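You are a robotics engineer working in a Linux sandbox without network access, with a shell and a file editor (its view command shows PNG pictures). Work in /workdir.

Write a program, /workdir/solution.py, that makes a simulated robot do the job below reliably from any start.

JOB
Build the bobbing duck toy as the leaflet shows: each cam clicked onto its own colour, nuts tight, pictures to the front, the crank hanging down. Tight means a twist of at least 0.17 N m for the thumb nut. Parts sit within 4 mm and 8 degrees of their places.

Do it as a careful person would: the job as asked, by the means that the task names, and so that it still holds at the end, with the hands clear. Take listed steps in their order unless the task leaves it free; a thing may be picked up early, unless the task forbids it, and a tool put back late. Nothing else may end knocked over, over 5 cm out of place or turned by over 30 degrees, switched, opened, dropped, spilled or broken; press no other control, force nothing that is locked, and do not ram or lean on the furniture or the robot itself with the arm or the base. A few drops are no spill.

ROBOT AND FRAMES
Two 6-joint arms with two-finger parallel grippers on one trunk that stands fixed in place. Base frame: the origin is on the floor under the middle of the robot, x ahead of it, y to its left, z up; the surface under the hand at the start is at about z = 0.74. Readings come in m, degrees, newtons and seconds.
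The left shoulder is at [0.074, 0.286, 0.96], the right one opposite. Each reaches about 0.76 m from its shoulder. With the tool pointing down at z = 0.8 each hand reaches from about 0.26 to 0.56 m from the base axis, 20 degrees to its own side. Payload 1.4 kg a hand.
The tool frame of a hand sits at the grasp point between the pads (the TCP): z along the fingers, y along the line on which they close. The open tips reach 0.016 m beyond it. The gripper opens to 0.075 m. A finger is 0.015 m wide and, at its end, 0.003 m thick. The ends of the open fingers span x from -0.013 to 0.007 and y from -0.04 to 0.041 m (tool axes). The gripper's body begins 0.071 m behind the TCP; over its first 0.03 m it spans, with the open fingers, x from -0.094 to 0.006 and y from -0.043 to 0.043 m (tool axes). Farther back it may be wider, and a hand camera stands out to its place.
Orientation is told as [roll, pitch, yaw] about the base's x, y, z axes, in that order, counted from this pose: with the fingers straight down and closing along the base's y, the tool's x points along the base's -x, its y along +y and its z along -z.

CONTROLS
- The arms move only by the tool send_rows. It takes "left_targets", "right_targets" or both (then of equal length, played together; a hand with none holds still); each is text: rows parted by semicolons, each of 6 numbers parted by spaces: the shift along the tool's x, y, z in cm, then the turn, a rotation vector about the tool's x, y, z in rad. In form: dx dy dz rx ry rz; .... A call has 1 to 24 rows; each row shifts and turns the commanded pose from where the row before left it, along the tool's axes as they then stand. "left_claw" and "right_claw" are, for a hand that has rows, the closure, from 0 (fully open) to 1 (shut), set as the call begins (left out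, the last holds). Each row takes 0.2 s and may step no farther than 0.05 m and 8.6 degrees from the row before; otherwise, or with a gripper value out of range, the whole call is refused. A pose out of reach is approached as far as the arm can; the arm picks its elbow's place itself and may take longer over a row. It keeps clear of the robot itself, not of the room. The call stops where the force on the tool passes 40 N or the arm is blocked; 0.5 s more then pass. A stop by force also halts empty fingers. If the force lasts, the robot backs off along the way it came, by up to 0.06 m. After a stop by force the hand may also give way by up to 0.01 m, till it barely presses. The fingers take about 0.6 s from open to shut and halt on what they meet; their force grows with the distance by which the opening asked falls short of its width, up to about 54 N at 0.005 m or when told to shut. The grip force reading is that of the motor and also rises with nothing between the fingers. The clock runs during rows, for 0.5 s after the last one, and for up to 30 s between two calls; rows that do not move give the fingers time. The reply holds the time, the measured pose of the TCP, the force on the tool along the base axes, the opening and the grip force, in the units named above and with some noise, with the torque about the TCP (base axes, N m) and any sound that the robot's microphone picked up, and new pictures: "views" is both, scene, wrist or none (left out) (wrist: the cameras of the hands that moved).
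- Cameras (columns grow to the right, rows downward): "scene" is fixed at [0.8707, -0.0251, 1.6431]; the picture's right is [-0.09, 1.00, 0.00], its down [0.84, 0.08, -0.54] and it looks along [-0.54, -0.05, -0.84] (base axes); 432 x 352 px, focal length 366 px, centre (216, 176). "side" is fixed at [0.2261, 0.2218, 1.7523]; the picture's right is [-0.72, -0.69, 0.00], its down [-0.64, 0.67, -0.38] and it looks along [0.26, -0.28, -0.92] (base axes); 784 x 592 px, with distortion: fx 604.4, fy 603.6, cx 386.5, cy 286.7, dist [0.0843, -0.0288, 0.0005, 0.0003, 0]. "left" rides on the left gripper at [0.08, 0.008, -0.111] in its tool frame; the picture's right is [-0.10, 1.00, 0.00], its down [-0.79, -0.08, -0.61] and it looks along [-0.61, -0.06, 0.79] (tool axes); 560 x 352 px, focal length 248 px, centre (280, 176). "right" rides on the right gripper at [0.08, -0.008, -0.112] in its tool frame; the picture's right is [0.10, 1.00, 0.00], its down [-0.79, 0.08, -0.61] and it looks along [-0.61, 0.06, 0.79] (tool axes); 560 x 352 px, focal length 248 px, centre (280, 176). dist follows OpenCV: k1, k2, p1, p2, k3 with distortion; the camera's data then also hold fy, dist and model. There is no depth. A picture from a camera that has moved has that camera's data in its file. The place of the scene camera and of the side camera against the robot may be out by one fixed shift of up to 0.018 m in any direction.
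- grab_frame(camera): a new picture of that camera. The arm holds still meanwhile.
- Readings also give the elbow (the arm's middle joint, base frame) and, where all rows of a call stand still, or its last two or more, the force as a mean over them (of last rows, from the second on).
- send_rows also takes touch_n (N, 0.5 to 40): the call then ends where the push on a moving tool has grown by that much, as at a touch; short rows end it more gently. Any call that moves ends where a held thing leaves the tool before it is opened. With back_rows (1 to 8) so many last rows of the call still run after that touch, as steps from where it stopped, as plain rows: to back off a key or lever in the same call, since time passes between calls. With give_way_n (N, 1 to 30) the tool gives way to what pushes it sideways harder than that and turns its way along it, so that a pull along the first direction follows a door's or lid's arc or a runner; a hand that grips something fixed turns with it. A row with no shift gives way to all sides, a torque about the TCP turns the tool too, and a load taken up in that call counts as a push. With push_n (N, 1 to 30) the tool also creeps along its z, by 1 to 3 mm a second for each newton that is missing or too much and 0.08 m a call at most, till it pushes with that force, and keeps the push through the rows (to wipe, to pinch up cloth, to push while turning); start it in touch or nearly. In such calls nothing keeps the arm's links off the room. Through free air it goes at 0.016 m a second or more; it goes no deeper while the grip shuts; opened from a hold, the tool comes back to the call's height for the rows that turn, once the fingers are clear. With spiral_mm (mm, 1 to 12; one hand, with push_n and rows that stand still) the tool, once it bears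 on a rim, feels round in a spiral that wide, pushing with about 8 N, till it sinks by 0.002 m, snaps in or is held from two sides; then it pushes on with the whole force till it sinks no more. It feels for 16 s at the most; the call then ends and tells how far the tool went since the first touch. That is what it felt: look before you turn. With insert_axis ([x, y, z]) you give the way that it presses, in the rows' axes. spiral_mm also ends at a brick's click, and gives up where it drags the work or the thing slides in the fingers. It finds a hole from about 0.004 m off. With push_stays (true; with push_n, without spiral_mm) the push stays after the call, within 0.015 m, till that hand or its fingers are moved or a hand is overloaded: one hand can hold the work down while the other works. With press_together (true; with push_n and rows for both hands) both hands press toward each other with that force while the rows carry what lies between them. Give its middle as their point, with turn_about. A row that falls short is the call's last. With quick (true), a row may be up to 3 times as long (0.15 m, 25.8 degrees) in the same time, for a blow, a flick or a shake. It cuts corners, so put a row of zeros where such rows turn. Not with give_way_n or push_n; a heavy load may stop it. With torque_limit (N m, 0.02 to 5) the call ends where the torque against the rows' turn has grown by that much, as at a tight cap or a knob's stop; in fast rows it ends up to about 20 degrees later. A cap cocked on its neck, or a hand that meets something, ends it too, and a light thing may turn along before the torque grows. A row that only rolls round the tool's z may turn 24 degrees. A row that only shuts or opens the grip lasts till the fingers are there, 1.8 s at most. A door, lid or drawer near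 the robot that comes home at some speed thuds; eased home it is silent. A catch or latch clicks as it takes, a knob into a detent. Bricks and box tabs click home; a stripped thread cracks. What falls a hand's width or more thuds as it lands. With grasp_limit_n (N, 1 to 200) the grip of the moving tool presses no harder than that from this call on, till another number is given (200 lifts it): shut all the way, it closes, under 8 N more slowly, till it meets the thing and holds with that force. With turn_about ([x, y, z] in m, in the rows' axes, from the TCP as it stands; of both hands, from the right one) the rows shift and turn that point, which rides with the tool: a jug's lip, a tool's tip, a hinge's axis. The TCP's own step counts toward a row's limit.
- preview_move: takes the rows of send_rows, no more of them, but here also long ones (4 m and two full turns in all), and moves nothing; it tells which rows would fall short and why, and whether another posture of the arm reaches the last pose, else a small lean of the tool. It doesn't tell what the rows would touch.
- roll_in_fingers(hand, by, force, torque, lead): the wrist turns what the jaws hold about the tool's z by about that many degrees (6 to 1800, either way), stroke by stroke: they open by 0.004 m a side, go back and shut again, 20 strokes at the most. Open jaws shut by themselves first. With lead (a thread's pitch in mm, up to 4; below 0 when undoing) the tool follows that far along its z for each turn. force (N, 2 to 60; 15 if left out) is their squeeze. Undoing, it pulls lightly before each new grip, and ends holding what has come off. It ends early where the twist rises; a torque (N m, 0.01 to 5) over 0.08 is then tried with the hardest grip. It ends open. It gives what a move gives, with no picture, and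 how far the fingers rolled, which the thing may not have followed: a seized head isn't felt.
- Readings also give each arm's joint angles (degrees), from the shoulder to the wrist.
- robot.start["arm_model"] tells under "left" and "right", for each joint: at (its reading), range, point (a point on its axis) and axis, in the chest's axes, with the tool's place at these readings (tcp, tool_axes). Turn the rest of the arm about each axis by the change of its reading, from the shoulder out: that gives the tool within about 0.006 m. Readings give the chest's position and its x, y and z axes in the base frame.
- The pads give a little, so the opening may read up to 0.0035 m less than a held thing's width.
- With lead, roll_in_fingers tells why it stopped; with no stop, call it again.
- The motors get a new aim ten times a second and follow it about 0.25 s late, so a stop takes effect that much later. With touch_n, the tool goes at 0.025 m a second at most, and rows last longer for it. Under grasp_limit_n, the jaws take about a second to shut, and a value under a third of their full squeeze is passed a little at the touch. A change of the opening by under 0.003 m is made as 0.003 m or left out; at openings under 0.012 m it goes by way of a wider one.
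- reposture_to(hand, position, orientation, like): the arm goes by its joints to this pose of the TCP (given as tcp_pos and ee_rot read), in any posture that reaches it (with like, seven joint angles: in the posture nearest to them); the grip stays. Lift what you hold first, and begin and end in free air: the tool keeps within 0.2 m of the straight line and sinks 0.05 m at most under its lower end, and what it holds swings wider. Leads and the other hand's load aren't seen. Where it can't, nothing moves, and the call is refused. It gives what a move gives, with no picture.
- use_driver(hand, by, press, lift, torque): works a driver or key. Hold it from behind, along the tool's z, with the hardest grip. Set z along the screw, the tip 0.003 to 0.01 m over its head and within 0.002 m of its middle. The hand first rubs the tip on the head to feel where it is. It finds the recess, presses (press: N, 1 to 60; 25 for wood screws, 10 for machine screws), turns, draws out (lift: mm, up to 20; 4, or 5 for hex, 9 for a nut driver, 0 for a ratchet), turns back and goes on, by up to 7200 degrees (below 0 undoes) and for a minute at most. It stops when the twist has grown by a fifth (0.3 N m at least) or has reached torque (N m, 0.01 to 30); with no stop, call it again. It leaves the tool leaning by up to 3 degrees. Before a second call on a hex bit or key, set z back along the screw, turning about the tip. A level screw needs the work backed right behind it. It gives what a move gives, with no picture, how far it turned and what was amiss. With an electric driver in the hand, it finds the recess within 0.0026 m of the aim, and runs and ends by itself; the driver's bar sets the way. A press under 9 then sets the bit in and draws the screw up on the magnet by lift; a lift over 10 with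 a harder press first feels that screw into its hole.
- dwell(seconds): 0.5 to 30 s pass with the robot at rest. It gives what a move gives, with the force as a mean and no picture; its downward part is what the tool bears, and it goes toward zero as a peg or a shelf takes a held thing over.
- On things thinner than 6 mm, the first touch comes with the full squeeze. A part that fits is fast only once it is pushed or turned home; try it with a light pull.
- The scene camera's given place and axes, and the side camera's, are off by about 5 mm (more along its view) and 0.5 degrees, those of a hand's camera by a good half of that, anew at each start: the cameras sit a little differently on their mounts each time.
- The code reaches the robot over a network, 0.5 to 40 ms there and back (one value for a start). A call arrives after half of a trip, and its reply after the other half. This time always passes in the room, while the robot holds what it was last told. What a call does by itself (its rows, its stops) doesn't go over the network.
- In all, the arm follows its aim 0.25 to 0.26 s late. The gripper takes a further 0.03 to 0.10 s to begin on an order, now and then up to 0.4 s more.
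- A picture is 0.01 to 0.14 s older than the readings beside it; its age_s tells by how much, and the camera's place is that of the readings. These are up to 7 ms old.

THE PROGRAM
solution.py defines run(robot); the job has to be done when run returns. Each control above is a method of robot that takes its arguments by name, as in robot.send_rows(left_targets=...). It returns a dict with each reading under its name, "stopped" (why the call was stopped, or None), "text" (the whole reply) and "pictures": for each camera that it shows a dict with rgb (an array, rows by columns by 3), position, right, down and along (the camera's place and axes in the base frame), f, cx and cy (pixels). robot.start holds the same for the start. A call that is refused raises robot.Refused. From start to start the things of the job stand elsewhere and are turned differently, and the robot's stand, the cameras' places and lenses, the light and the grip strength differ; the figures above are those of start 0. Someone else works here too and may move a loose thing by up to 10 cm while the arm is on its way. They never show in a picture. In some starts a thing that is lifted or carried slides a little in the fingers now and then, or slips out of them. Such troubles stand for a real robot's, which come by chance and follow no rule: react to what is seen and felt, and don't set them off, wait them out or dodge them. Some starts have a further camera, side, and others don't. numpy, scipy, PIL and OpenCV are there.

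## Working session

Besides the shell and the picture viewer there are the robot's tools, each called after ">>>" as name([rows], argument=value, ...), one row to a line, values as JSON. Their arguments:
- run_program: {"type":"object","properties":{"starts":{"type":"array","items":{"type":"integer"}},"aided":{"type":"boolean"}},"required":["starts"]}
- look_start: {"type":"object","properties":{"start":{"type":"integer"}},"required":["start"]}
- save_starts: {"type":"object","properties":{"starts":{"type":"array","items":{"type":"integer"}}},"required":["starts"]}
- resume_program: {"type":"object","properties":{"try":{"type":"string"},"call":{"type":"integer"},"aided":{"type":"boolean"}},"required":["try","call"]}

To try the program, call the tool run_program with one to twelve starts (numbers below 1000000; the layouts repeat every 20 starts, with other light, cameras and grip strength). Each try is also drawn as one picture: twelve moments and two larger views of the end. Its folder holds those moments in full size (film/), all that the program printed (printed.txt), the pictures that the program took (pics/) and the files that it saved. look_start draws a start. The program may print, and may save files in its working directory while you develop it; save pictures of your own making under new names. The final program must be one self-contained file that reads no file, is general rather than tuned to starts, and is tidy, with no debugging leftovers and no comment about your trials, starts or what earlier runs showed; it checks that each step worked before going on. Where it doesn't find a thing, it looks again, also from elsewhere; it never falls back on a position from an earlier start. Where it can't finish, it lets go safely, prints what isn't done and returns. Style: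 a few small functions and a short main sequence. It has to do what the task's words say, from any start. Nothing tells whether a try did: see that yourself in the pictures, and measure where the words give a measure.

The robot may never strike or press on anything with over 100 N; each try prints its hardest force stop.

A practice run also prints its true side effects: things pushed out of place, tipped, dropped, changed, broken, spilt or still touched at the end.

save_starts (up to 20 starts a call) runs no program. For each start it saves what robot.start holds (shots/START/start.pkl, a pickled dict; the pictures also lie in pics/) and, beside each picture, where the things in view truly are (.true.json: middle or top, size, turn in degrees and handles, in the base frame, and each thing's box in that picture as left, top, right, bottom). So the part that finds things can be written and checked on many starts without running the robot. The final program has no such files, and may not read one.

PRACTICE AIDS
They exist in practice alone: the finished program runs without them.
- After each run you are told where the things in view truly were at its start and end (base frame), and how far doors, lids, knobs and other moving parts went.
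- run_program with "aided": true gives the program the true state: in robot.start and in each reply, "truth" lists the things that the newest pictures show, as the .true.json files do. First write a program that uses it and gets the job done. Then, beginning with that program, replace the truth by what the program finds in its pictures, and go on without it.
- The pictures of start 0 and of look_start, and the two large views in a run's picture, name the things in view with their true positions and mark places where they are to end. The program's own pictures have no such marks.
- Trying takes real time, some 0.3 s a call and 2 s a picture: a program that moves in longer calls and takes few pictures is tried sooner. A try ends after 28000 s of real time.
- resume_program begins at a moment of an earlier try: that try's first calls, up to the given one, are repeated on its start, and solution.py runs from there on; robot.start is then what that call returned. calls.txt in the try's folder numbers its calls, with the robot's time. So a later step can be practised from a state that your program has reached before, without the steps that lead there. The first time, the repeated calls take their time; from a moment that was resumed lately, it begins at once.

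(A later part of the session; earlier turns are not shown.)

```bash
cd /workdir; ls; wc -l src/*; cat dev/hooks.py
```

```text
build.py
dev
exp
pics
runs
shots
solution.py
src
start0
tmp
    16 src/00_head.py
   132 src/10_geometry.py
   197 src/20_model.py
   103 src/30_vision.py
   105 src/31_edges.py
   162 src/32_fit.py
   135 src/35_search.py
   104 src/40_kinematics.py
   222 src/45_hand.py
    58 src/50_planning.py
   283 src/60_bench.py
   141 src/65_plans.py
   146 src/70_handling.py
   107 src/75_fastening.py
   148 src/90_main.py
  2059 total
# ---- development harness (not part of the final program)
import sys, os, time, pickle, traceback
np.set_printoptions(precision=2, suppress=True, linewidth=200)
_LOG = None; _N = [0]; _T0 = time.time(); _BENCH = [None]; _CALLS = [0]; _NOW = [0.0]
def log(*a):
    print('[%d %.0f]' % (_CALLS[0], _NOW[0]), *a, file=_LOG, flush=True)
def p6(m): return '(%.1f %.1f %.1f | %.1f %.1f %.1f)' % (*m[:3, 3], *np.degrees(rotvec(m)))
def d6(a, b):
    r = b[:3, :3] @ a[:3, :3].T
    return '(%.1f %.1f %.1f | %.1f %.1f %.1f)' % (*(b[:3, 3] - a[:3, 3]), *np.degrees(rotvec(r)))
def _save(view):
    d = view.record; d.update(after={b.name: b.pose for b in view.bodies if b.pose is not None and not b.name.startswith(('finger', 'palm'))}, camera_after=view.photo.pose)
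    os.makedirs('look', exist_ok=True); pickle.dump(d, open('look/%03d.pkl' % d['n'], 'wb'))
_orient = Bench.orient
def _logged_orient(self, hand, photo, lost=False):
    before = hand.tool(); base = self.base.pose; t = time.process_time(); _N[0] += 1; n = _N[0]
    record = dict(n=n, f=photo.focal, call=_CALLS[0], kit=self.calibration.kit, rgb=photo.rgb.astype(np.uint8), camera=photo.pose, side=hand.side, width=hand.width, mount=hand.mount, joints=hand.joints,
                  poses={b.name: b.pose for b in self.bodies()}, held=hand.held and hand.held.name, grasp=hand.first_grasp, spread=self.calibration.tool_spread(hand.side, hand.joints), mounted=[p.name for p in self.mounted()], subjects=[])
    try: view = _orient(self, hand, photo, lost)
    except Trouble:
        os.makedirs('look', exist_ok=True); pickle.dump(dict(record, after=record['poses'], camera_after=photo.pose), open('look/%03d.pkl' % n, 'wb')); log('LOOK', n, 'BAD'); raise
    view.record = record; _save(view); moved = np.abs(difference(base, self.base.pose) * (1, 1, 1, 57, 57, 57)).max() > 0.5
    log('LOOK', n, hand.side[0], d6(before, hand.tool()), ' '.join('%.2f/%d' % (view.found[b].sum() / max(1, len(view.found[b])), len(view.found[b])) for b in (self.mat, self.racks, self.base)), 'base' + d6(base, self.base.pose) if moved else '', '%.1fs' % (time.process_time() - t) if time.process_time() - t > 1 else '')
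    return view
Bench.orient = _logged_orient
_vfit = View.fit
def _logged_vfit(self, guesses, watched, least, tries=1):
    b = watched[0]; before = b.pose; ok = _vfit(self, guesses, watched, least, tries)
    if hasattr(self, 'record'):
        if not _QUIET[0]: log('   fit', b.name, 'ok' if ok else 'NO', '%.2f/%d' % (self.share(b), len(self.found[b])), d6(before, b.pose), 's%.0f' % guesses[0].surprise())
        self.record['subjects'].append((b.name,)); _save(self)
    return ok
View.fit = _logged_vfit
_QUIET = [False]; _search = Bench.search
def _logged_search(self, view, part):
    _QUIET[0] = True; t = time.process_time(); ok = _search(self, view, part); _QUIET[0] = False; _save(view)
    log('   search', part.name, p6(part.pose) if ok else 'none', '%.1fs' % (time.process_time() - t)); return ok
Bench.search = _logged_search
_REC = []
_send = Hand.send
def _logged_send(self, aims, **options):
    before = self.joints; ok = _send(self, aims, **options); r = self.reply; s = self.side
    _REC.append(dict(call=_CALLS[0], side=s, aims=np.array(aims), before=before, joints=self.joints, force=r[s + '_ft_force'], mean=r.get(s + '_mean force'), torque=r[s + '_wrist_torque'], width=self.width, grip=r[s + '_finger_force'], ok=ok, held=self.held and self.held.name, tool=self.tool(), options=options))
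    return ok
Hand.send = _logged_send
def snap(name, hand, bench=None):
    hand.send([hand.aim], views='wrist'); p = hand.reply['pictures'][hand.side]
    pickle.dump(dict(picture=p, camera=hand.tool() @ hand.mount, tool=hand.tool(), width=hand.width, grasp=hand.grasp), open(name + '.pkl', 'wb')); cv2.imwrite(name + '.png', p['rgb'][..., ::-1])
class _Robot:
    def __init__(self, robot): self._r = robot; self.start = robot.start
    def __getattr__(self, name):
        f = getattr(self._r, name)
        if not callable(f) or isinstance(f, type): return f
        def call(*a, **k):
            r = f(*a, **k); _CALLS[0] += 1; _NOW[0] = r.get('time', _NOW[0])
            if 'out of reach' in r.get('text', ''): log('SHORT', [l for l in r['text'].split('\n') if 'out of reach' in l])
            if r.get('stopped'): log('STOPPED', name, r['stopped'])
            extra = [l for l in r.get('text', '').split('\n') if any(w in l.lower() for w in ('sound', 'heard', 'click', 'thud', 'crack'))]
            if extra: log('SOUND', extra)
            return r
        return call
def checkpoint(bench, tag):
    robots = [h.robot for h in bench.hands]; replies = [h.reply for h in bench.hands]
    for h in bench.hands: h.robot = None; h.reply = {k: v for k, v in h.reply.items() if k != 'pictures'}
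    state = dict(cal=bench.calibration.__dict__, hands=[{k: (v.name if isinstance(v, Body) else v) for k, v in h.__dict__.items() if k != 'calibration'} for h in bench.hands],
                 bodies={b.name: {k: v for k, v in b.__dict__.items() if k not in ('shape', 'parent', 'goal', 'grips', 'depth', 'symmetries', 'rack', 'makeshift')} for b in [bench.base] + bench.parts}, calls=_CALLS[0], n=_N[0])
    os.makedirs('ck', exist_ok=True); pickle.dump(state, open('ck/%d.pkl' % _CALLS[0], 'wb'))
    for h, r, y in zip(bench.hands, robots, replies): h.robot = r; h.reply = y
    log('CHECKPOINT', tag, 'call', _CALLS[0])
def restore(robot, path):
    state = pickle.load(open(path, 'rb')); init = Hand.__init__
    Hand.__init__ = lambda self, robot, side, calibration: setattr(self, 'calibration', calibration)
    bench = Bench(robot); Hand.__init__ = init
    bench.calibration.__dict__.update(state['cal']); named = {b.name: b for b in [bench.base] + bench.parts}
    for name, d in state['bodies'].items():
        d = dict(d); d.pop('goal', None); named[name].__dict__.update(d)
    for h, d in zip(bench.hands, state['hands']):
        h.heard = ''; h.__dict__.update(d); h.robot = robot; h.held = named.get(h.held)
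    _CALLS[0] = state['calls']; _N[0] = state['n']
    return bench
def part(bench, name): return next(p for p in bench.parts if p.name == name)
_main = globals().get('run')
def run(robot):
    global _LOG
    _LOG = open('log.txt', 'w')
    try: (globals().get('experiment') or _main)(_Robot(robot))
    except Exception:
        log(traceback.format_exc()); print(traceback.format_exc()[-160:])
    pickle.dump(_REC, open('sends.pkl', 'wb'))
    log('END real %.0f cpu %.0f' % (time.time() - _T0, time.process_time()))
def _where(hand, place):
    P = inverse(place.pose()) @ hand.held.pose; return p6(P)
def _wrap(name, before=None, after=None):
    f = globals()[name]
    def g(*a, **k):
        if before: log(name, before(*a, **k))
        r = f(*a, **k)
        if after: log(name, '->', after(r, *a, **k))
        return r
    globals()[name] = g
_wrap('take', lambda b, p, pl: '%s %s w%.0f lean %.0f leeway %.0f' % (p.name, pl.hand.side, pl.width, np.degrees(np.arccos(-(p.pose @ pl.grasp)[2, 2].clip(-1, 1))), pl.hand.leeway(p.pose @ pl.grasp)),
      lambda r, b, p, pl: 'width %.1f/%.1f grasp off %s' % (pl.hand.held_width, pl.hand.width, p6(inverse(pl.grasp) @ pl.hand.grasp)))
_wrap('slide_in', lambda h, pl, aside: '%s from %s' % (np.round(aside, 1), _where(h, pl)), lambda r, h, pl, aside: '%s %s' % (r, _where(h, pl)))
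_press = press
def press(hand, place, force, *a):
    before = _where(hand, place); r = _press(hand, place, force, *a); log('   press', force, a, before, '->', _where(hand, place), hand.reply[hand.side + '_ft_force']); return r
_find_turn = Bench.find_turn
def _logged_find_turn(self, view, shaft):
    a = _find_turn(self, view, shaft); log('   turn %.1f' % a); return a
Bench.find_turn = _logged_find_turn
_wrap('hook_on', lambda b, h, seat, pl, aside: '%s tilt %.0f from %s' % (np.round(aside, 1), np.degrees(rotvec(inverse(pl.body.pose) @ seat.body.pose)[1]), _where(h, seat)), lambda r, b, h, seat, pl, aside: '%s %s' % (r, _where(h, pl if r else seat)))
_carry = carry
def carry(bench, p):
    _BENCH[0] = bench
    checkpoint(bench, 'carry ' + p.name)
    try: _carry(bench, p)
    except Trouble as t: log('TROUBLE', t); raise
    except Exception: log('ERROR', traceback.format_exc()); raise
    log('DONE' if p.mounted else 'NOT HOME', p.name, 'lost' if p.pose is None else p6(inverse(bench.base.pose @ p.goal) @ p.pose))
_stroke = stroke
def stroke(b, h, nut, headings):
    n = len(_REC); r = _stroke(b, h, nut, headings)
    log('stroke', h.side[0], r, 'turned', nut.turned, 'w %.1f' % h.width, ' '.join('%.2f' % x['torque'][2] for x in _REC[n:])); return r
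_tighten = tighten
def tighten(bench, p):
    checkpoint(bench, 'tighten ' + p.name)
    try: _tighten(bench, p)
    except Trouble as t: log('TROUBLE', t); raise
    except Exception: log('ERROR', traceback.format_exc()); raise
_wrap('hang_crank', lambda b, s: '', lambda r, b, s: 'angle %.1f base %s' % (b.shaft_angle(s), p6(b.base.pose)))
_wrap('put', lambda b, h, pl: '%s -> %s %s' % (h.held.name, pl.body.name, p6(pl.offset)))
def print(*a, **k):
    import builtins
    if 'file' in k: return builtins.print(*a, **k)
    log('PRINT', *a)
    if not str(a[0]).startswith('Trying'): builtins.print(*a)
```

```bash
cd /workdir; cat src/65_plans.py src/90_main.py
```

```text
# --------------------------------------------------------------------- plans

PARTING = 5.0
ANGLES = range(0, 360, 5)
LEANS = (0, 1, -1, 2, -2)


def opening_for(width):
    return min(width + 14, 66)


class Place:
    """Where a part is to be put: a pose that rides on a body, and how far the part slides in there."""

    def __init__(self, body, offset, depth, merit=1.0):
        self.body, self.offset, self.depth, self.merit = body, offset, depth, merit

    def pose(self, height=0.0, aside=(0, 0)):
        return self.body.pose @ pose((*aside, height)) @ self.offset

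    def height(self, part):
        return (inverse(self.body.pose) @ part.pose)[2, 3] - self.offset[2, 3]


def goals(part):
    """Where a part is let go: cards before the toy are only set in, leaning away from it, and nuts on their thread."""
    if part.kind in ("bulrush", "frog"):
        return [Place(part.parent, part.goal @ pose(height * Z) @ tilted(-TAB * Z, -lean), TAB - height, merit)
                for height, lean, merit in ((6, 3, 1.0), (8, 7, 0.8), (10, 10, 0.5))]
    short = THREAD * (part.kind == "nut")
    return [Place(part.parent, shifted(home, short * Z), part.depth - short) for home in part.homes()]


class Plan:
    """One way to carry a part: the hand, its pose on the part, how wide it shuts and opens, and the place."""

    def __init__(self, hand, grasp, width, opening, place):
        self.hand, self.grasp, self.width, self.opening, self.place = hand, grasp, width, opening, place


def rings(part, grips):
    """For each grip and either way round: a grasp to turn about its closing line, width, opening, cost and merit."""
    for (rank, (point, closing, width)), sign in itertools.product(enumerate(grips + part.makeshift), (1, -1)):
        across = sign * np.array(closing, float)
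        along = (across * across[2] - Z) / np.linalg.norm(across * across[2] - Z)
        pads = pose(point, np.c_[np.cross(across, along), across, along])
        x, y, z = apply(inverse(pads), cloud_of(part.shape)).T
        opening = opening_for(max(width, 2 * np.abs(y[np.hypot(x, z) < 25]).max()))
        yield pads @ pose(-PAD), width, opening, 2 * min(rank, 3) * (part.kind != "nut"), 1 if rank < len(grips) else 0.3


class Planner:
    """Rates all the ways in which either hand can hold a part, and finds a way for it to its goal."""

    def __init__(self, bench, part, grips=None):
        self.bench, self.part, self.holder, self.slack = bench, part, bench.holder(part), 0
        self.surroundings = bench.relief(part, bench.mat)
        grasps = [(grasp @ tilted(PAD, angle) @ pose(-shallow * Z), width, opening, cost + 1.5 * shallow, merit)
                  for grasp, width, opening, cost, merit in rings(part, grips or part.grips)
                  for shallow in (0, 3.5) for angle in ANGLES]
        if self.holder:
            width = self.holder.held_width + 1
            merit = min(grasps, key=lambda grasp: abs(grasp[1] - width))[-1]
            grasps[:0] = [(self.holder.grasp @ tilted(PAD, angle), width, opening_for(width), 0, merit) for angle in ANGLES]
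        self.grasps, self.widths, self.openings, self.costs, self.merits = (np.array(column) for column in zip(*grasps))

    def rate(self, place, openings, rise, least_room=1, most_lean=63):
        """For each hand and grasp, how much reach and room there is with the part in a pose: from nought to one."""
        tools = place @ self.grasps
        leeway = np.min([[hand.leeway(shifted(tools, lift * Z)) for hand in self.bench.hands] for lift in (0, rise)], axis=0)
        lean = np.degrees(np.arccos(-tools[:, 2, 2].clip(-1, 1)))
        possible = (leeway > -self.slack) & (lean < most_lean)
        room, least_room = np.zeros(possible.shape), max(least_room - self.slack, 0)
        for i in np.flatnonzero(possible.any(0)):
            points = gripper_cloud(round(openings[i]))
            room[:, i] = self.surroundings.clearance(apply(tools[i], points))
            if room[0, i] >= least_room and (self.bench.calibration.kit @ tools[i])[0, 3] < SHELF_FRONT + 200:
                possible[:, i] &= [hand.allowed(tools[i], points) for hand in self.bench.hands]
        rating = 20 + leeway.clip(-3, 8) + 7.5 * np.sqrt(room.clip(0, 5) / 5) + 0.15 * room - 0.06 * lean - self.costs
        return rating / 38 * self.merits * (possible & (room >= least_room))

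    def rate_taking(self, place, least_room=1):
        return self.rate(place, self.openings, 25, least_room)

    def rate_putting(self, place):
        if not place.depth:
            return self.rate(place.pose(), self.widths + PARTING, 8, 3)
        rating = self.rate(place.pose(), self.widths + PARTING, place.depth + 8, most_lean=35 if self.part.kind == "cam" else 63)
        for tilt in (-20, -10, 10) if self.part.kind == "cam" else ():
            entering = place.body.pose @ pose(rotation=turn(Y, tilt)) @ pose((place.depth - 10) * Z) @ place.offset
            rating *= np.where(self.rate(entering, self.widths, 15) > 0, 1, 0.6)
        return rating * place.merit * (self.merits == 1)

    def rate_dropping(self, place):
        """As for putting, but a stout part may also be let go leaning a little: ratings for each of its leans."""
        ratings = self.rate_putting(place).reshape(2, -1, len(ANGLES))
        leans = LEANS if self.part.kind in ("cam", "duck") else LEANS[:1]
        return np.array([np.roll(ratings, -steps, 2).reshape(2, -1) * 0.7 ** abs(steps) for steps in leans])

    def leaning(self, place, hand, i):
        """A place on the mat, leaning as far as a grasp needs it to."""
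        level = i - i % len(ANGLES) + (i + LEANS[self.rate_dropping(place)[:, hand, i].argmax()]) % len(ANGLES)
        offset = place.offset @ self.grasps[level] @ inverse(self.grasps[i])
        return Place(place.body, shifted(offset, -apply(offset, self.part.shape.corners)[:, 2].min() * Z), 0)

    def stops(self):
        """The places where the part could be put down to take it anew: upright, or as it lies."""
        rests = resting_poses(self.part.shape)
        likest = {np.argmax([rest[2, :3] @ up for rest in rests]) for up in (Z, self.part.pose[2, :3])}
        for spot, rest, yaw in itertools.product(self.surroundings.free_spots(), likest, range(0, 360, 30)):
            place = Place(self.bench.mat, pose((*spot, 0), turn(Z, yaw)) @ rests[rest], 0)
            if self.surroundings.clearance(apply(place.pose(), cloud_of(self.part.shape)) * (1, 1, 0) + 14 * Z) >= ROOMY:
                yield place

    def first_move(self, most_stops):
        """The first move of the shortest way to the goal, if there is one."""
        if self.holder:
            start = np.zeros((2, len(self.grasps)))
            start[self.bench.hands.index(self.holder), 0] = 1
        else:
            start = self.rate_taking(self.part.pose)
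        ends, stops = [(place, self.rate_putting(place)) for place in goals(self.part)], None
        for count in range(most_stops + 1):
            if count:
                stops = stops or [(place, self.rate_taking(place.pose(), 3), self.rate_dropping(place).max(0)) for place in self.stops()]
                onward = np.max([rating for _, rating in ends], axis=0)
                ends = [(place, putting * (taking * onward).max()) for place, taking, putting in stops] or ends
            ratings = np.array([start * rating for _, rating in ends])
            if ratings.max() > 0:
                end, hand, i = np.unravel_index(ratings.argmax(), ratings.shape)
                place = self.leaning(ends[end][0], hand, i) if count else ends[end][0]
                return Plan(self.bench.hands[hand], self.grasps[i], self.widths[i], self.openings[i], place)
        return None

    def plan(self):
        """Makes do with ever less room and reach until there is a way; what came in a rack is not put down if that can be helped."""
        loose = self.part.rack is None
        for self.slack, most_stops in ((0, 3 * loose), (1, 3 * loose), (2.5, 3)):
            if plan := self.first_move(most_stops):
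                return plan
        raise Trouble(f"no way was found to carry the {self.part.name}")
# ------------------------------------------------------------- main sequence

SURVEY = [(x, side * y, 0) for side in (-1, 1)
          for x, y in ((-140, 270), (-50, 270), (-140, 170), (-140, 340), (-60, 350), (0, 120), (-100, 20), (10, 0), (60, 270))]
FAILURES = (Trouble, np.linalg.LinAlgError)


def views(bench, points, headings=(0,), leans=(5, 25), offset=(50, 0, 130)):
    """Views of one point after another, each by the nearer hand that reaches over it."""
    for point, heading in itertools.product(points, headings):
        across = apply(bench.calibration.kit, point)[1]
        for lean, hand in itertools.product(leans, sorted(bench.hands, key=lambda hand: -SIDE[hand.side] * across)):
            tool = pose(point, turn(Z, heading) @ turn(Y, -lean)) @ pose(offset, POINTING_DOWN)
            if hand.leeway(tool) > 0 and hand.allowed(tool, hand.cloud()) and not hand.held:
                bench.come_near(hand, tool)
                yield bench.look(hand)
                break


def close_views(bench, part):
    """Views of a part from the front, and from either side of that."""
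    return views(bench, [apply(part.pose, cloud_of(part.shape).mean(0))], (0, 40, -40), (25, 10, 40), (10, 0, 90))


def find(bench, parts):
    """Looks for parts where they were last seen, and then all over the mat."""
    hints = [part.last_seen * (1, 1, 0) for part in parts if part.last_seen is not None]
    for view in itertools.chain(views(bench, hints, (0, 60, -60)), views(bench, SURVEY)):
        for part in sorted(parts, key=lambda part: part.kind == "nut"):
            if part.pose is None:
                bench.search(view, part)
        if all(part.pose is not None for part in parts):
            return True
    return False


def home_of(part):
    """Where a part rests once it is put in its place: a nut at the start of its thread."""
    return part.parent.pose @ part.homes()[0] @ pose(THREAD * Z * (part.kind == "nut"))


def is_home(part):
    """Whether a part sits in its place, where the shaft and the nuts may turn."""
    misses = np.array([difference(home_of(part), part.pose @ symmetry) for symmetry in part.symmetries])
    misses[:, 4:] *= (part.kind != "shaft", part.kind != "nut")
    return ((np.linalg.norm(misses[:, :3], axis=1) < 3.8) & (np.degrees(np.linalg.norm(misses[:, 3:], axis=1)) < 7)).any()


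def looks_at(bench, hand, part):
    """Views of a part that was let go: from where the hand is, unless it would see a card edge on, and from other sides."""
    return itertools.chain([] if part.kind in CARDS else [bench.look(hand)], close_views(bench, part))


def check_put_down(bench, hand, part):
    part.pose = settled(part.shape, part.pose)
    if not any(bench.confirm(view, part, level(part, 2 * RESTING), level(part, DISTURBED)) for view in looks_at(bench, hand, part)):
        part.lose()


def check_mounted(bench, hand, part):
    """Counts a part as mounted if a view bears that out; otherwise it is where it was last seen, or lost."""
    part.mounted, astray = True, None
    part.pose = part.pose if part.kind == "nut" else home_of(part)
    for view in looks_at(bench, hand, part):
        if part.kind == "cam":
            bench.find_shaft(view, part.parent)
        expected = part.pose
        if bench.confirm(view, part, SLACK.get(part.kind, SETTLED), level(part, DISTURBED)):
            if is_home(part):
                part.pose = part.pose if part.kind in ("shaft", "nut") else expected
                return
            part.pose, astray = expected, part.pose
    part.lose()
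    part.pose = astray


def carry(bench, part):
    """Moves a part into its place, or to a spot from which it can be taken there."""
    if part.pose is None and not find(bench, [part]):
        raise Trouble(f"the {part.name} was not found")
    if part.parent in bench.parts and part.kind != "cam":
        bench.centre(part.parent)
    plan = Planner(bench, part).plan()
    hand, place = plan.hand, plan.place
    if not hand.held:
        take(bench, part, plan)
    put(bench, hand, place)
    if part.kind == "cam" and place.depth:
        snap_on(bench, hand, place)
    elif part.kind == "duck" and place.depth:
        straighten(bench, hand, place)
    let_go(bench, hand)
    (check_mounted if place.depth else check_put_down)(bench, hand, part)


def persevere(robot, step, done, tries):
    """Repeats a step, each time from what is known by then, until it is done."""
    for _ in range(tries):
        try:
            step()
        except (*FAILURES, robot.Refused) as trouble:
            print(f"Trying again: {trouble}.")
        else:
            if done():
                return True
    return False


def get_bearings(bench):
    left, right = bench.hands
    for hand, other in ((left, right), (right, left)):
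        bench.park(other)
        bench.find_kit(hand)
    find(bench, [part for part in bench.parts if part.pose is None])


def clear_hands(bench):
    for hand in bench.hands:
        if hand.held:
            set_down(bench, hand)
        bench.park(hand)


def set_down(bench, hand):
    """Lowers what a hand holds onto a free spot of the mat, however it hangs, and lets it go."""
    part, relief = hand.held, bench.relief(hand.held)
    points = apply(hand.tool(), hand.cloud())
    shifts = [np.r_[spot, 1] - np.r_[part.pose[:2, 3], points[:, 2].min()] for spot in relief.free_spots()]
    shift = max(shifts, key=lambda shift: (hand.leeway(shifted(hand.tool(), shift)) > 0, relief.clearance(points + shift + 14 * Z)))
    target = shifted(hand.tool(), shift)
    bench.come_near(hand, target)
    hand.line(target, 4, touch_n=8)
    let_go(bench, hand)
    part.lose()


def run(robot):
    bench = Bench(robot)
    shaft = next(part for part in bench.parts if part.kind == "shaft")
    going = persevere(robot, lambda: get_bearings(bench), lambda: True, 3)
    for part in bench.parts:
        going = going and persevere(robot, lambda: carry(bench, part), lambda: part.mounted, 10)
        if part.kind == "nut":
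            going = going and persevere(robot, lambda: tighten(bench, part), lambda: part.tight, 3)
    hanging = going and persevere(robot, lambda: hang_crank(bench, shaft), lambda: True, 2)
    persevere(robot, lambda: clear_hands(bench), lambda: True, 3)
    undone = [part.name for part in bench.parts if not part.mounted or part.kind == "nut" and not part.tight] + ["the hanging crank"] * (not hanging)
    print("Not done: " + ", ".join(undone) if undone else "The toy is built.")
```

```bash
cd /workdir; cat src/60_bench.py src/70_handling.py
```

```text
# --------------------------------------------------------------------- bench

ON_THE_MAT = covariance((1.5, 1.5, 0.1), (0.05, 0.05, 0.6))
RESTING = covariance((1.5, 1.5, 0.1), (0.25, 0.25, 3))
DISTURBED = covariance((5, 5, 1.5), (4, 4, 10))
HELD = covariance((0.5, 0.15, 0.5), (0.4, 0.8, 0.4))
ROLLED = covariance(0, (0, 1.5, 0))
SLIPPED = covariance((3, 0.3, 3), (0.7, 8, 0.7))
SETTLED = covariance(0.6, (1.5, 2, 1))
SLACK = {"deck": covariance((0.6, 0.6, 0.1), (0.05, 0.2, 0.3)), "nut": covariance((0.5, 0.5, 1.5), (1, 1, 5)),
         "rod": about(pose(28 * Z), covariance(0.3, 2)), "duck": about(pose(-38 * Z), covariance(0.4, 2))}
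LEANING = about(pose(7 * Z), covariance((0.3, 0.3, 0.1), 1.5))
LOST = covariance(8, (3.5, 3.5, 2))


def greenness(rgb):
    rgb = np.asarray(rgb, np.float32)
    return np.clip(np.log((rgb[..., 1] + 10) / (rgb[..., 0] + 10)) / 0.2, -1, 1)


def upper_hull(heights):
    """The lowest curve that bends only downwards and lies over all the heights."""
    index = np.arange(len(heights))
    hull = np.array(heights, float)
    for i, j in itertools.combinations(index, 2):
        hull[i:j + 1] = np.maximum(hull[i:j + 1], np.interp(index[i:j + 1], (i, j), (heights[i], heights[j])))
    return hull


class Bench:
    """The two hands and what is known of the things before them."""

    def __init__(self, robot):
        self.calibration = Calibration()
        self.hands = [Hand(robot, side, self.calibration) for side in SIDE]
        self.mat = Body("mat", Shape().box(np.mean(MAT_X), 0, np.ptp(MAT_X), np.ptp(MAT_Y), TABLE_TOP, 0, "mat"), np.eye(4))
        self.racks = Body("racks", racks_shape(), np.eye(4))
        self.leaflet = Body("leaflet", Shape().box(300, 0, 180, 500, 0, 80, "card").box(315, 0, 150, 500, 80, 320, "card"), np.eye(4))
        self.base = Body("base", base_shape(), np.eye(4))
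        self.parts = kit_parts(self.base)

    def bodies(self):
        return [self.mat, self.racks, self.base] + [part for part in self.parts if part.pose is not None]

    def relief(self, *without):
        shelf = Body("shelf", shelf_shape(), inverse(self.calibration.kit))
        return Relief([body for body in self.bodies() + [self.leaflet, shelf] if body not in without])

    def mounted(self):
        return [part for part in self.parts if part.mounted]

    def holder(self, part):
        return next((hand for hand in self.hands if hand.held is part), None)

    def riders(self, body):
        return [rider for part in self.mounted() if part.parent is body for rider in (part, *self.riders(part))]

    def move(self, body, place):
        change = place @ inverse(body.pose)
        for mover in (body, *self.riders(body)):
            mover.pose = change @ mover.pose

    def shaft_angle(self, shaft):
        return np.degrees(rotvec(inverse(self.base.pose) @ shaft.pose)[1])

    def turn_shaft(self, shaft, degrees):
        self.move(shaft, pose(shaft.pose[:3, 3], self.base.pose[:3, :3] @ turn(Y, degrees)))

    # Looking

    def photo(self, hand):
        hand.send([hand.aim], views="wrist")
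        return Photo(hand.reply["pictures"][hand.side], hand.tool() @ hand.mount)

    def fit_mount(self, hand, photo):
        """Finds from the fingers in a photo how the camera sits on the hand."""
        gripper = hand.bodies()
        before, guess = photo.pose, Guess(photo, hand.mount_spread)
        if View(photo, self.bodies() + gripper).fit([guess], gripper[1:], 0.6, 3):
            hand.mount, hand.mount_spread = hand.mount @ inverse(before) @ photo.pose, guess.doubt * 4
        photo.pose = hand.tool() @ hand.mount

    def landmarks(self, view):
        """What tells where the toy stands: its base, with the deck where little of the base shows."""
        for bodies in ([self.base], [self.base] + [part for part in self.mounted() if part.kind == "deck"]):
            if view.shows(bodies, 45):
                return bodies
        return []

    def orient(self, hand, photo, lost=False):
        """Finds from a photo where the hand and the toy are, searching ever more widely."""
        gripper = hand.bodies()
        view = View(photo, self.bodies() + gripper)
        riders, toy = [photo, *gripper[1:]] + ([hand.held] if hand.held else []), self.landmarks(view)
        near = self.calibration.tool_spread(hand.side, hand.joints)
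        far = about(pose(hand.tool()[2, 3] * Z), LOST)
        for tool_spread, base_spread, tries in ((near, ON_THE_MAT, 2), (near, 100 * ON_THE_MAT, 4), (far, ON_THE_MAT, 12))[2 * lost:]:
            guesses = [Guess(gripper[0], tool_spread, riders), Guess(self.base, base_spread, self.mounted())]
            if view.fit(guesses if toy else guesses[:1], [self.mat, self.racks, *toy], 0.72, tries):
                self.calibration.update(hand.side, hand.joints, gripper[0].pose, guesses[0].doubt)
                return view
        raise Trouble(f"the {hand.side} camera does not make out the kit")

    def look(self, hand):
        view = self.orient(hand, self.photo(hand))
        if hand.held:
            self.check_grasp(hand, view)
        return view

    def check_grasp(self, hand, view):
        """Finds the held part between the fingers, where it may have slid."""
        part, pads = hand.held, hand.first_grasp @ pose(PAD)
        part.pose = kept = hand.tool() @ inverse(hand.first_grasp)
        guess = Guess(part, about(pads, HELD) + ROLLED * (part.kind in ("cam", "shaft", "deck")))
        if view.shows([part], 15) and not (view.fit([guess], [part], 0.6) and guess.surprise() < 6):
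            part.pose, least = kept, np.clip(view.share(part) + 0.1, 0.6, 0.7)
            if not view.fit([Guess(part, about(pads, SLIPPED))], [part], least, 8) and likeness(view.drawing, part) < 0.7:
                self.find_grasp(hand, view)
            if view.apart(part, kept) > 2.5:
                hand.grasp = hand.first_grasp = inverse(part.pose) @ hand.tool()
                raise Trouble(f"the {part.name} has slid in the fingers")
            part.pose = kept
        hand.grasp = inverse(part.pose) @ hand.tool()

    def find_grasp(self, hand, view):
        """Finds a part that has swung round between the pads."""
        part, best = hand.held, (0, None)
        for angle in range(0, 360, 15):
            grasp = hand.first_grasp @ tilted(PAD, angle)
            part.pose = hand.tool() @ inverse(grasp)
            if view.fit([Guess(part, about(grasp @ pose(PAD), 2 * SLIPPED))], [part], 0.55, 2):
                best = max(best, (view.share(part) + 0.3 * likeness(view.drawing, part), part.pose), key=lambda pair: pair[0])
        if best[0] < 0.75:
            raise Trouble(f"the {part.name} is not seen between the fingers")
        part.pose = best[1]

    def confirm(self, view, part, *spreads):
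        """Fits a part to a view, over a wider spread if that does clearly better; false if it is not about there."""
        least = 0.6
        for spread in spreads or (LEANING if part.kind == "rod" else level(part, RESTING), level(part, DISTURBED)):
            guess = Guess(part, spread, self.riders(part))
            before = guess.state()
            if least < 0.9 and view.fit([guess], [part], least, 3) and likeness(view.drawing, part) > 0.4:
                least = view.share(part) + 0.12
            else:
                guess.restore(before)
        return least > 0.6

    def centre(self, part):
        self.move(part, part.parent.pose @ part.homes()[0])

    def find_in_play(self, view, part):
        """Finds a mounted part within its play about where it belongs."""
        before = part.pose
        self.centre(part)
        if not view.fit([Guess(part, SLACK[part.kind], self.riders(part))], [part], 0.55, 3):
            self.move(part, before)

    def find_turn(self, view, shaft):
        """Finds how far the shaft has turned in its bearings, by the edges that turn with it."""
        angles, scores = np.arange(-42, 43, 3), []
        for angle in angles:
            self.turn_shaft(shaft, angle)
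            view.redraw()
            sets = [Edges(view.drawing, body, 1, 1.5) for body in (shaft, *self.riders(shaft))]
            response = np.concatenate([edges.response[np.abs(edges.slopes(shaft.pose)[:, 4]) > 3, 2] for edges in sets])
            scores.append((response / (response + 15) - 0.3).sum() - abs(angle) / 20)
        weights = np.exp((scores - np.max(scores)) / 1.5) * (np.abs(angles - angles[np.argmax(scores)]) < 7)
        angle = np.average(angles, weights=weights)
        self.turn_shaft(shaft, angle)
        return angle

    def find_shaft(self, view, shaft):
        self.confirm(view, shaft, covariance((0.4, 0.8, 0.1), (0.05, 5, 0.2)))
        self.find_turn(view, shaft)
        self.confirm(view, shaft, covariance((0.3, 0.6, 0.1), (0.05, 2, 0.2)))

    def search(self, view, part, least=0):
        """Looks all over a view for a part; what lay where it was thought to be is forgotten if it is found."""
        before = part.pose
        view.bodies = [body for body in view.bodies if body is not part]
        view.redraw()
        candidates = [place for matches in sightings(view.drawing, part.shape) for _, place in matches]
        view.bodies.append(part)
        best = least, before
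        for part.pose in candidates:
            if view.fit([Guess(part, level(part, 4 * RESTING))], [part], 0.65) and likeness(view.drawing, part) > 0.5:
                best = max(best, (view.share(part) + 0.05 * (part.pose[2, 2] > 0.9), part.pose), key=lambda pair: pair[0])
        part.pose = best[1]
        view.bodies = [body for body in view.bodies if body.pose is not None]
        view.redraw()
        return best[0] > least

    def match_mat(self, hand, photo):
        """Moves a photo's pose over the table to where the green of the mat matches best."""
        cell = 4
        spots = np.moveaxis(np.mgrid[-400:400:cell, -600:600:cell, 0:1], 0, -1)[:, :, 0]
        pixels = photo.project(spots)
        seen = (apply(inverse(photo.pose), spots)[..., 2] > NEAR) & (np.abs(pixels - photo.centre) < photo.centre).all(-1)
        ground = greenness(photo.colours(pixels)) * seen * (Drawing(photo, hand.bodies()).face_at(pixels) == 0)
        plan = np.full(MAP_SIZE, -1, np.float32)
        for _, outline, paint in upward_faces(self.bodies()):
            cv2.fillPoly(plan, [outline], float(greenness(PAINTS[paint])), shift=4)
        plan = plan[::cell, ::cell]
        plan[np.abs(spots[..., 0] + 10) > 200] = plan[np.abs(spots[..., 1]) > 430] = 0
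        padded = np.pad(ground.astype(np.float32), 60)
        matches = []
        for yaw in range(-30, 31, 2):
            turned = cv2.warpAffine(plan, cv2.getRotationMatrix2D((150, 100), yaw, 1), plan.shape[::-1])
            _, score, _, (j, i) = cv2.minMaxLoc(cv2.matchTemplate(padded, turned, cv2.TM_CCORR))
            matches.append((score, (i - 60) * cell, (j - 60) * cell, yaw))
        _, x, y, yaw = max(matches)
        return pose((x, y, 0), turn(Z, yaw))

    def find_kit(self, hand):
        """Finds the kit in this hand's camera, from one place after another."""
        for x, y in ((320, 150), (300, 60), (340, 250), (280, 200)):
            place = pose((x, y * SIDE[hand.side], 950), turn(Y, -8) @ POINTING_DOWN)
            hand.follow(joint_steps(hand.joints, joints_for(hand.side, place)))
            photo = self.photo(hand)
            self.fit_mount(hand, photo)
            tool = inverse(self.match_mat(hand, photo)) @ hand.tool()
            self.calibration.update(hand.side, hand.joints, tool, self.calibration.tool_spread(hand.side, hand.joints) * 0.9)
            photo.pose = hand.tool() @ hand.mount
            with contextlib.suppress(Trouble):
                return self.orient(hand, photo, lost=True)
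        raise Trouble("the kit was not found")

    # Moving

    def way_out(self, hand, tool, relief):
        """The nearest pose with room all round, along a straight way that never gets tighter."""
        points = apply(tool, hand.cloud())
        first = relief.clearance(points)
        best, shift = (first, 0), np.zeros(3)
        for direction in WAYS_OUT:
            room = first
            for distance in range(5, 200, 5):
                cost = distance * (1 if direction is Z else 1.6)
                before, room = room, relief.clearance(points + distance * direction)
                if (ROOMY, -cost) <= best or room < before or hand.leeway(shifted(tool, distance * direction)) < -1:
                    break
                if (room, -cost) > best:
                    best, shift = (room, -cost), distance * direction
        return shifted(tool, shift)

    def way_over(self, hand, start, end, relief):
        """Joint angles that lead up from the start, over everything in between, and down to the end."""
        route = [start] + joint_steps(start, end, 1.5)
        lifts = np.zeros(len(route))
        for _ in range(6):
            path = [raised(hand.side, joints, lift) for joints, lift in zip(route, lifts)]
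            short = [relief.shortfall(apply(self.calibration.tool(hand.side, joints), hand.cloud()), ROOMY) for joints in path]
            if max(short) < 1:
                break
            lifts = upper_hull(lifts + np.maximum(short, 0))
        rise, sink = ([raised(hand.side, route[k], lift) for lift in np.arange(0, lifts[k], 15)] for k in (0, -1))
        return rise + path + sink[::-1], (len(rise), len(rise) + len(path) - 1)

    def travel(self, hand, joints, relief):
        """Moves out of where the hand is, and over everything to the joint angles."""
        out = self.way_out(hand, hand.tool(), relief)
        leaving = [hand.joints] + [hand.joints_at(tool) for tool in between(hand.tool(), out, 8)]
        path, corners = self.way_over(hand, leaving[-1], joints, relief)
        corners = [len(leaving) + i for i in (0, *corners)]
        hand.sag = hand.sag / 2
        if not hand.follow(thinned(hand.side, leaving + path, corners)):
            raise Trouble(f"the {hand.side} arm was stopped: {hand.reply['stopped'] or 'out of reach'}")

    def come_near(self, hand, target):
        """Brings a hand to the nearest roomy place by a target, and tells where that lies from the target."""
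        for other in self.hands:
            if other is not hand:
                self.park(other)
        relief = self.relief(hand.held)
        roomy = self.way_out(hand, target, relief)
        self.travel(hand, hand.joints_at(roomy), relief)
        return (roomy - target)[:3, 3]

    def park(self, hand):
        rest = joints_for(hand.side, pose((300, 420 * SIDE[hand.side], 990), turn(Y, -10) @ POINTING_DOWN))
        if np.abs(hand.joints - rest).max() > 0.1:
            self.travel(hand, rest, self.relief(hand.held))
# ------------------------------------------------------------------ handling

HOVER, HOME = 2.5, 1.8
PECKS = np.array([(0, 0), (0, 0), (1.3, 0), (-1.3, 0), (0, 0.9), (0, -0.9), (2.6, 0), (-2.6, 0), (0, 0), (1.3, 1.3), (-1.3, -1.3),
                  (1.3, -1.3), (-1.3, 1.3), (3.9, 0), (-3.9, 0), (0, 2), (0, -2)])
ENTRIES = {"shaft": 8, "cam": 6.5, **dict.fromkeys(CARDS, 4)}
PUSHES = {"cam": (3, 6), "nut": (4,), "cheek": (8, 15, 22), "duck": (4, 8, 15), **dict.fromkeys(CARDS, (2,))}


def approach(bench, hand, target, watch, gap):
    """Comes to within a gap of a target, which may shift with each look."""
    way = bench.come_near(hand, target())
    length = np.linalg.norm(way)
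    watch(bench.look(hand))
    hand.settle(shifted(target(), way), within=2.5, tries=3)
    for left in [length / 2] * int(length > 50) + [min(gap, length)]:
        hand.line(shifted(target(), way * left / max(length, 1)), 8)
        watch(bench.look(hand))


def close_in(hand, target):
    """Settles the open fingers round something that they are to grip."""
    hand.settle(target, within=1.1, tries=3)
    if np.linalg.norm(hand.miss(target, PAD)[0]) > 3.5:
        raise Trouble(f"the {hand.side} hand did not get to its grip")


def take(bench, part, plan):
    hand = plan.hand

    def watch(view):
        if not bench.confirm(view, part):
            if not bench.search(view, part):
                part.lose()
            raise Trouble(f"the {part.name} is not where it was")
        if part.rack is None and view.share(part) < 0.85 and bench.search(view, part, view.share(part) + 0.1):
            raise Trouble(f"the {part.name} lies otherwise than it seemed to")

    hand.set_opening(plan.opening)
    approach(bench, hand, lambda: part.pose @ plan.grasp, watch, 5)
    hand.line(part.pose @ plan.grasp, 3)
    close_in(hand, part.pose @ plan.grasp)
    hand.set_opening(0)
    if not max(plan.width - 4.5, 0.3) < hand.width < plan.width + 2:
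        hand.set_opening(plan.opening)
        raise Trouble(f"the {part.name} was missed")
    hand.hold(part, plan.grasp)
    hand.heard = ""
    part.mounted = False
    hand.line(shifted(hand.tool(), 22 * Z), 5)


def press(hand, place, force, rocking=(0, 0, 0)):
    """Pushes the held part on its way into a place, and tells how far it still has to go."""
    part, tip = hand.held, inverse(hand.grasp)[:3, 3]
    way = -place.body.pose[:3, 2]
    target = pose(part.pose[:3, 3] + way * np.clip(place.height(part), 0, 8), place.pose()[:3, :3])
    hand.push(nudged(target, np.r_[0, 0, 0, np.radians(rocking)]) @ hand.grasp, force * way, tip)
    return place.height(part)


def within_reach(hand, place, relief):
    """Whether the hand has reach and room to lower its part into a place."""
    tools = [place.pose(height) @ hand.grasp for height in (place.depth + HOVER, max(place.depth - 12, 0))]
    return all(hand.leeway(tool) > 0 and relief.clearance(apply(tool, gripper_cloud(round(hand.width)))) > 0 for tool in tools)


def tilted_seat(bench, hand, place):
    """A cam's seat as the cam comes at it: tilted, so that one foot finds the side of the seat first."""
    relief, angle = bench.relief(hand.held), bench.shaft_angle(place.body)
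    tilts = np.array([10, -10, -16, 16, 22, 28]) * (-1 if angle > -8 else 1)
    for tilt in (*tilts, -angle):
        offset = pose(rotation=turn(Y, tilt)) @ pose(-(0.5 * np.sign(tilt) + 0.087 * tilt) * X)
        seat = Place(Body("seat", None, place.body.pose @ offset), place.offset, place.depth)
        if within_reach(hand, seat, relief):
            break
    return seat


def hook_on(bench, hand, seat, place, aside):
    """Lowers a tilted cam until both feet are past the top of its seat, and rights it as far as the hand can."""
    hand.line(seat.pose(place.depth - 9.4, aside) @ hand.grasp, 0.8)
    if seat.height(hand.held) > place.depth - 4:
        return False
    relief = bench.relief(hand.held)
    for angle in np.linspace(bench.shaft_angle(place.body), bench.shaft_angle(seat.body), 5):
        bench.turn_shaft(place.body, angle)
        if within_reach(hand, place, relief):
            break
    hand.line(place.pose(place.depth - 12.4, aside) @ hand.grasp, 1.2)
    return True


def slide_in(hand, place, aside):
    """Lowers the held part from over its place, and pushes it home if it has entered."""
    part = hand.held
    entered = max(place.depth - ENTRIES.get(part.kind, 5.5), HOME)
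    if place.height(part) > entered:
        hand.line(place.pose(entered - 2, aside) @ hand.grasp, 3)
    if place.height(part) > entered and press(hand, place, 2) > entered:
        return not place.depth
    height, before = place.height(part), np.inf
    while height > HOME and before - height > 4:
        hand.line(place.pose(max(height - 14, -3), aside) @ hand.grasp, 3)
        height, before = place.height(part), height
    for force in PUSHES.get(part.kind, (4, 8)):
        for rocking in ((0, 0, 0), (0, 1.5, 0), (0, -1.5, 0), (1.5, 0, 0), (-1.5, 0, 0)):
            if press(hand, place, force, rocking) < HOME:
                return True
    return part.kind in CARDS


def put(bench, hand, place):
    """Brings the held part to a place and into it, feeling round for the way in."""
    onto_shaft = hand.held.kind == "cam" and place.depth > 0

    def watch(view):
        if onto_shaft:
            bench.find_shaft(view, place.body)
        elif isinstance(place.body, Part):
            bench.find_in_play(view, place.body)

    def entry():
        return tilted_seat(bench, hand, place) if onto_shaft else place

    def over(aside=(0, 0)):
        return entry().pose(place.depth + HOVER + 0.6 * onto_shaft, aside) @ hand.grasp

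    approach(bench, hand, over, watch, 1)
    across = (inverse(place.body.pose) @ hand.tool())[:2, 1]
    for peck in PECKS @ [(across[1], -across[0]), across] / np.linalg.norm(across):
        aside = peck * ((0.2, 0.6) if onto_shaft else 1)
        hand.settle(over(aside), inverse(hand.grasp)[:3, 3])
        if (not onto_shaft or hook_on(bench, hand, entry(), place, aside)) and slide_in(hand, place, aside):
            return
        hand.line(shifted(hand.tool(), hand.held.pose[:3, 2] * (place.depth + HOVER + 1.5 - place.height(hand.held))), 3)
        watch(bench.look(hand))
    raise Trouble(f"the {hand.held.name} does not go in")


def let_go(bench, hand):
    """Opens the fingers and draws back."""
    hand.relax()
    hand.held = None
    hand.set_opening(hand.width + 1 + PARTING)
    hand.line(bench.way_out(hand, hand.tool(), bench.relief()), 6)
```

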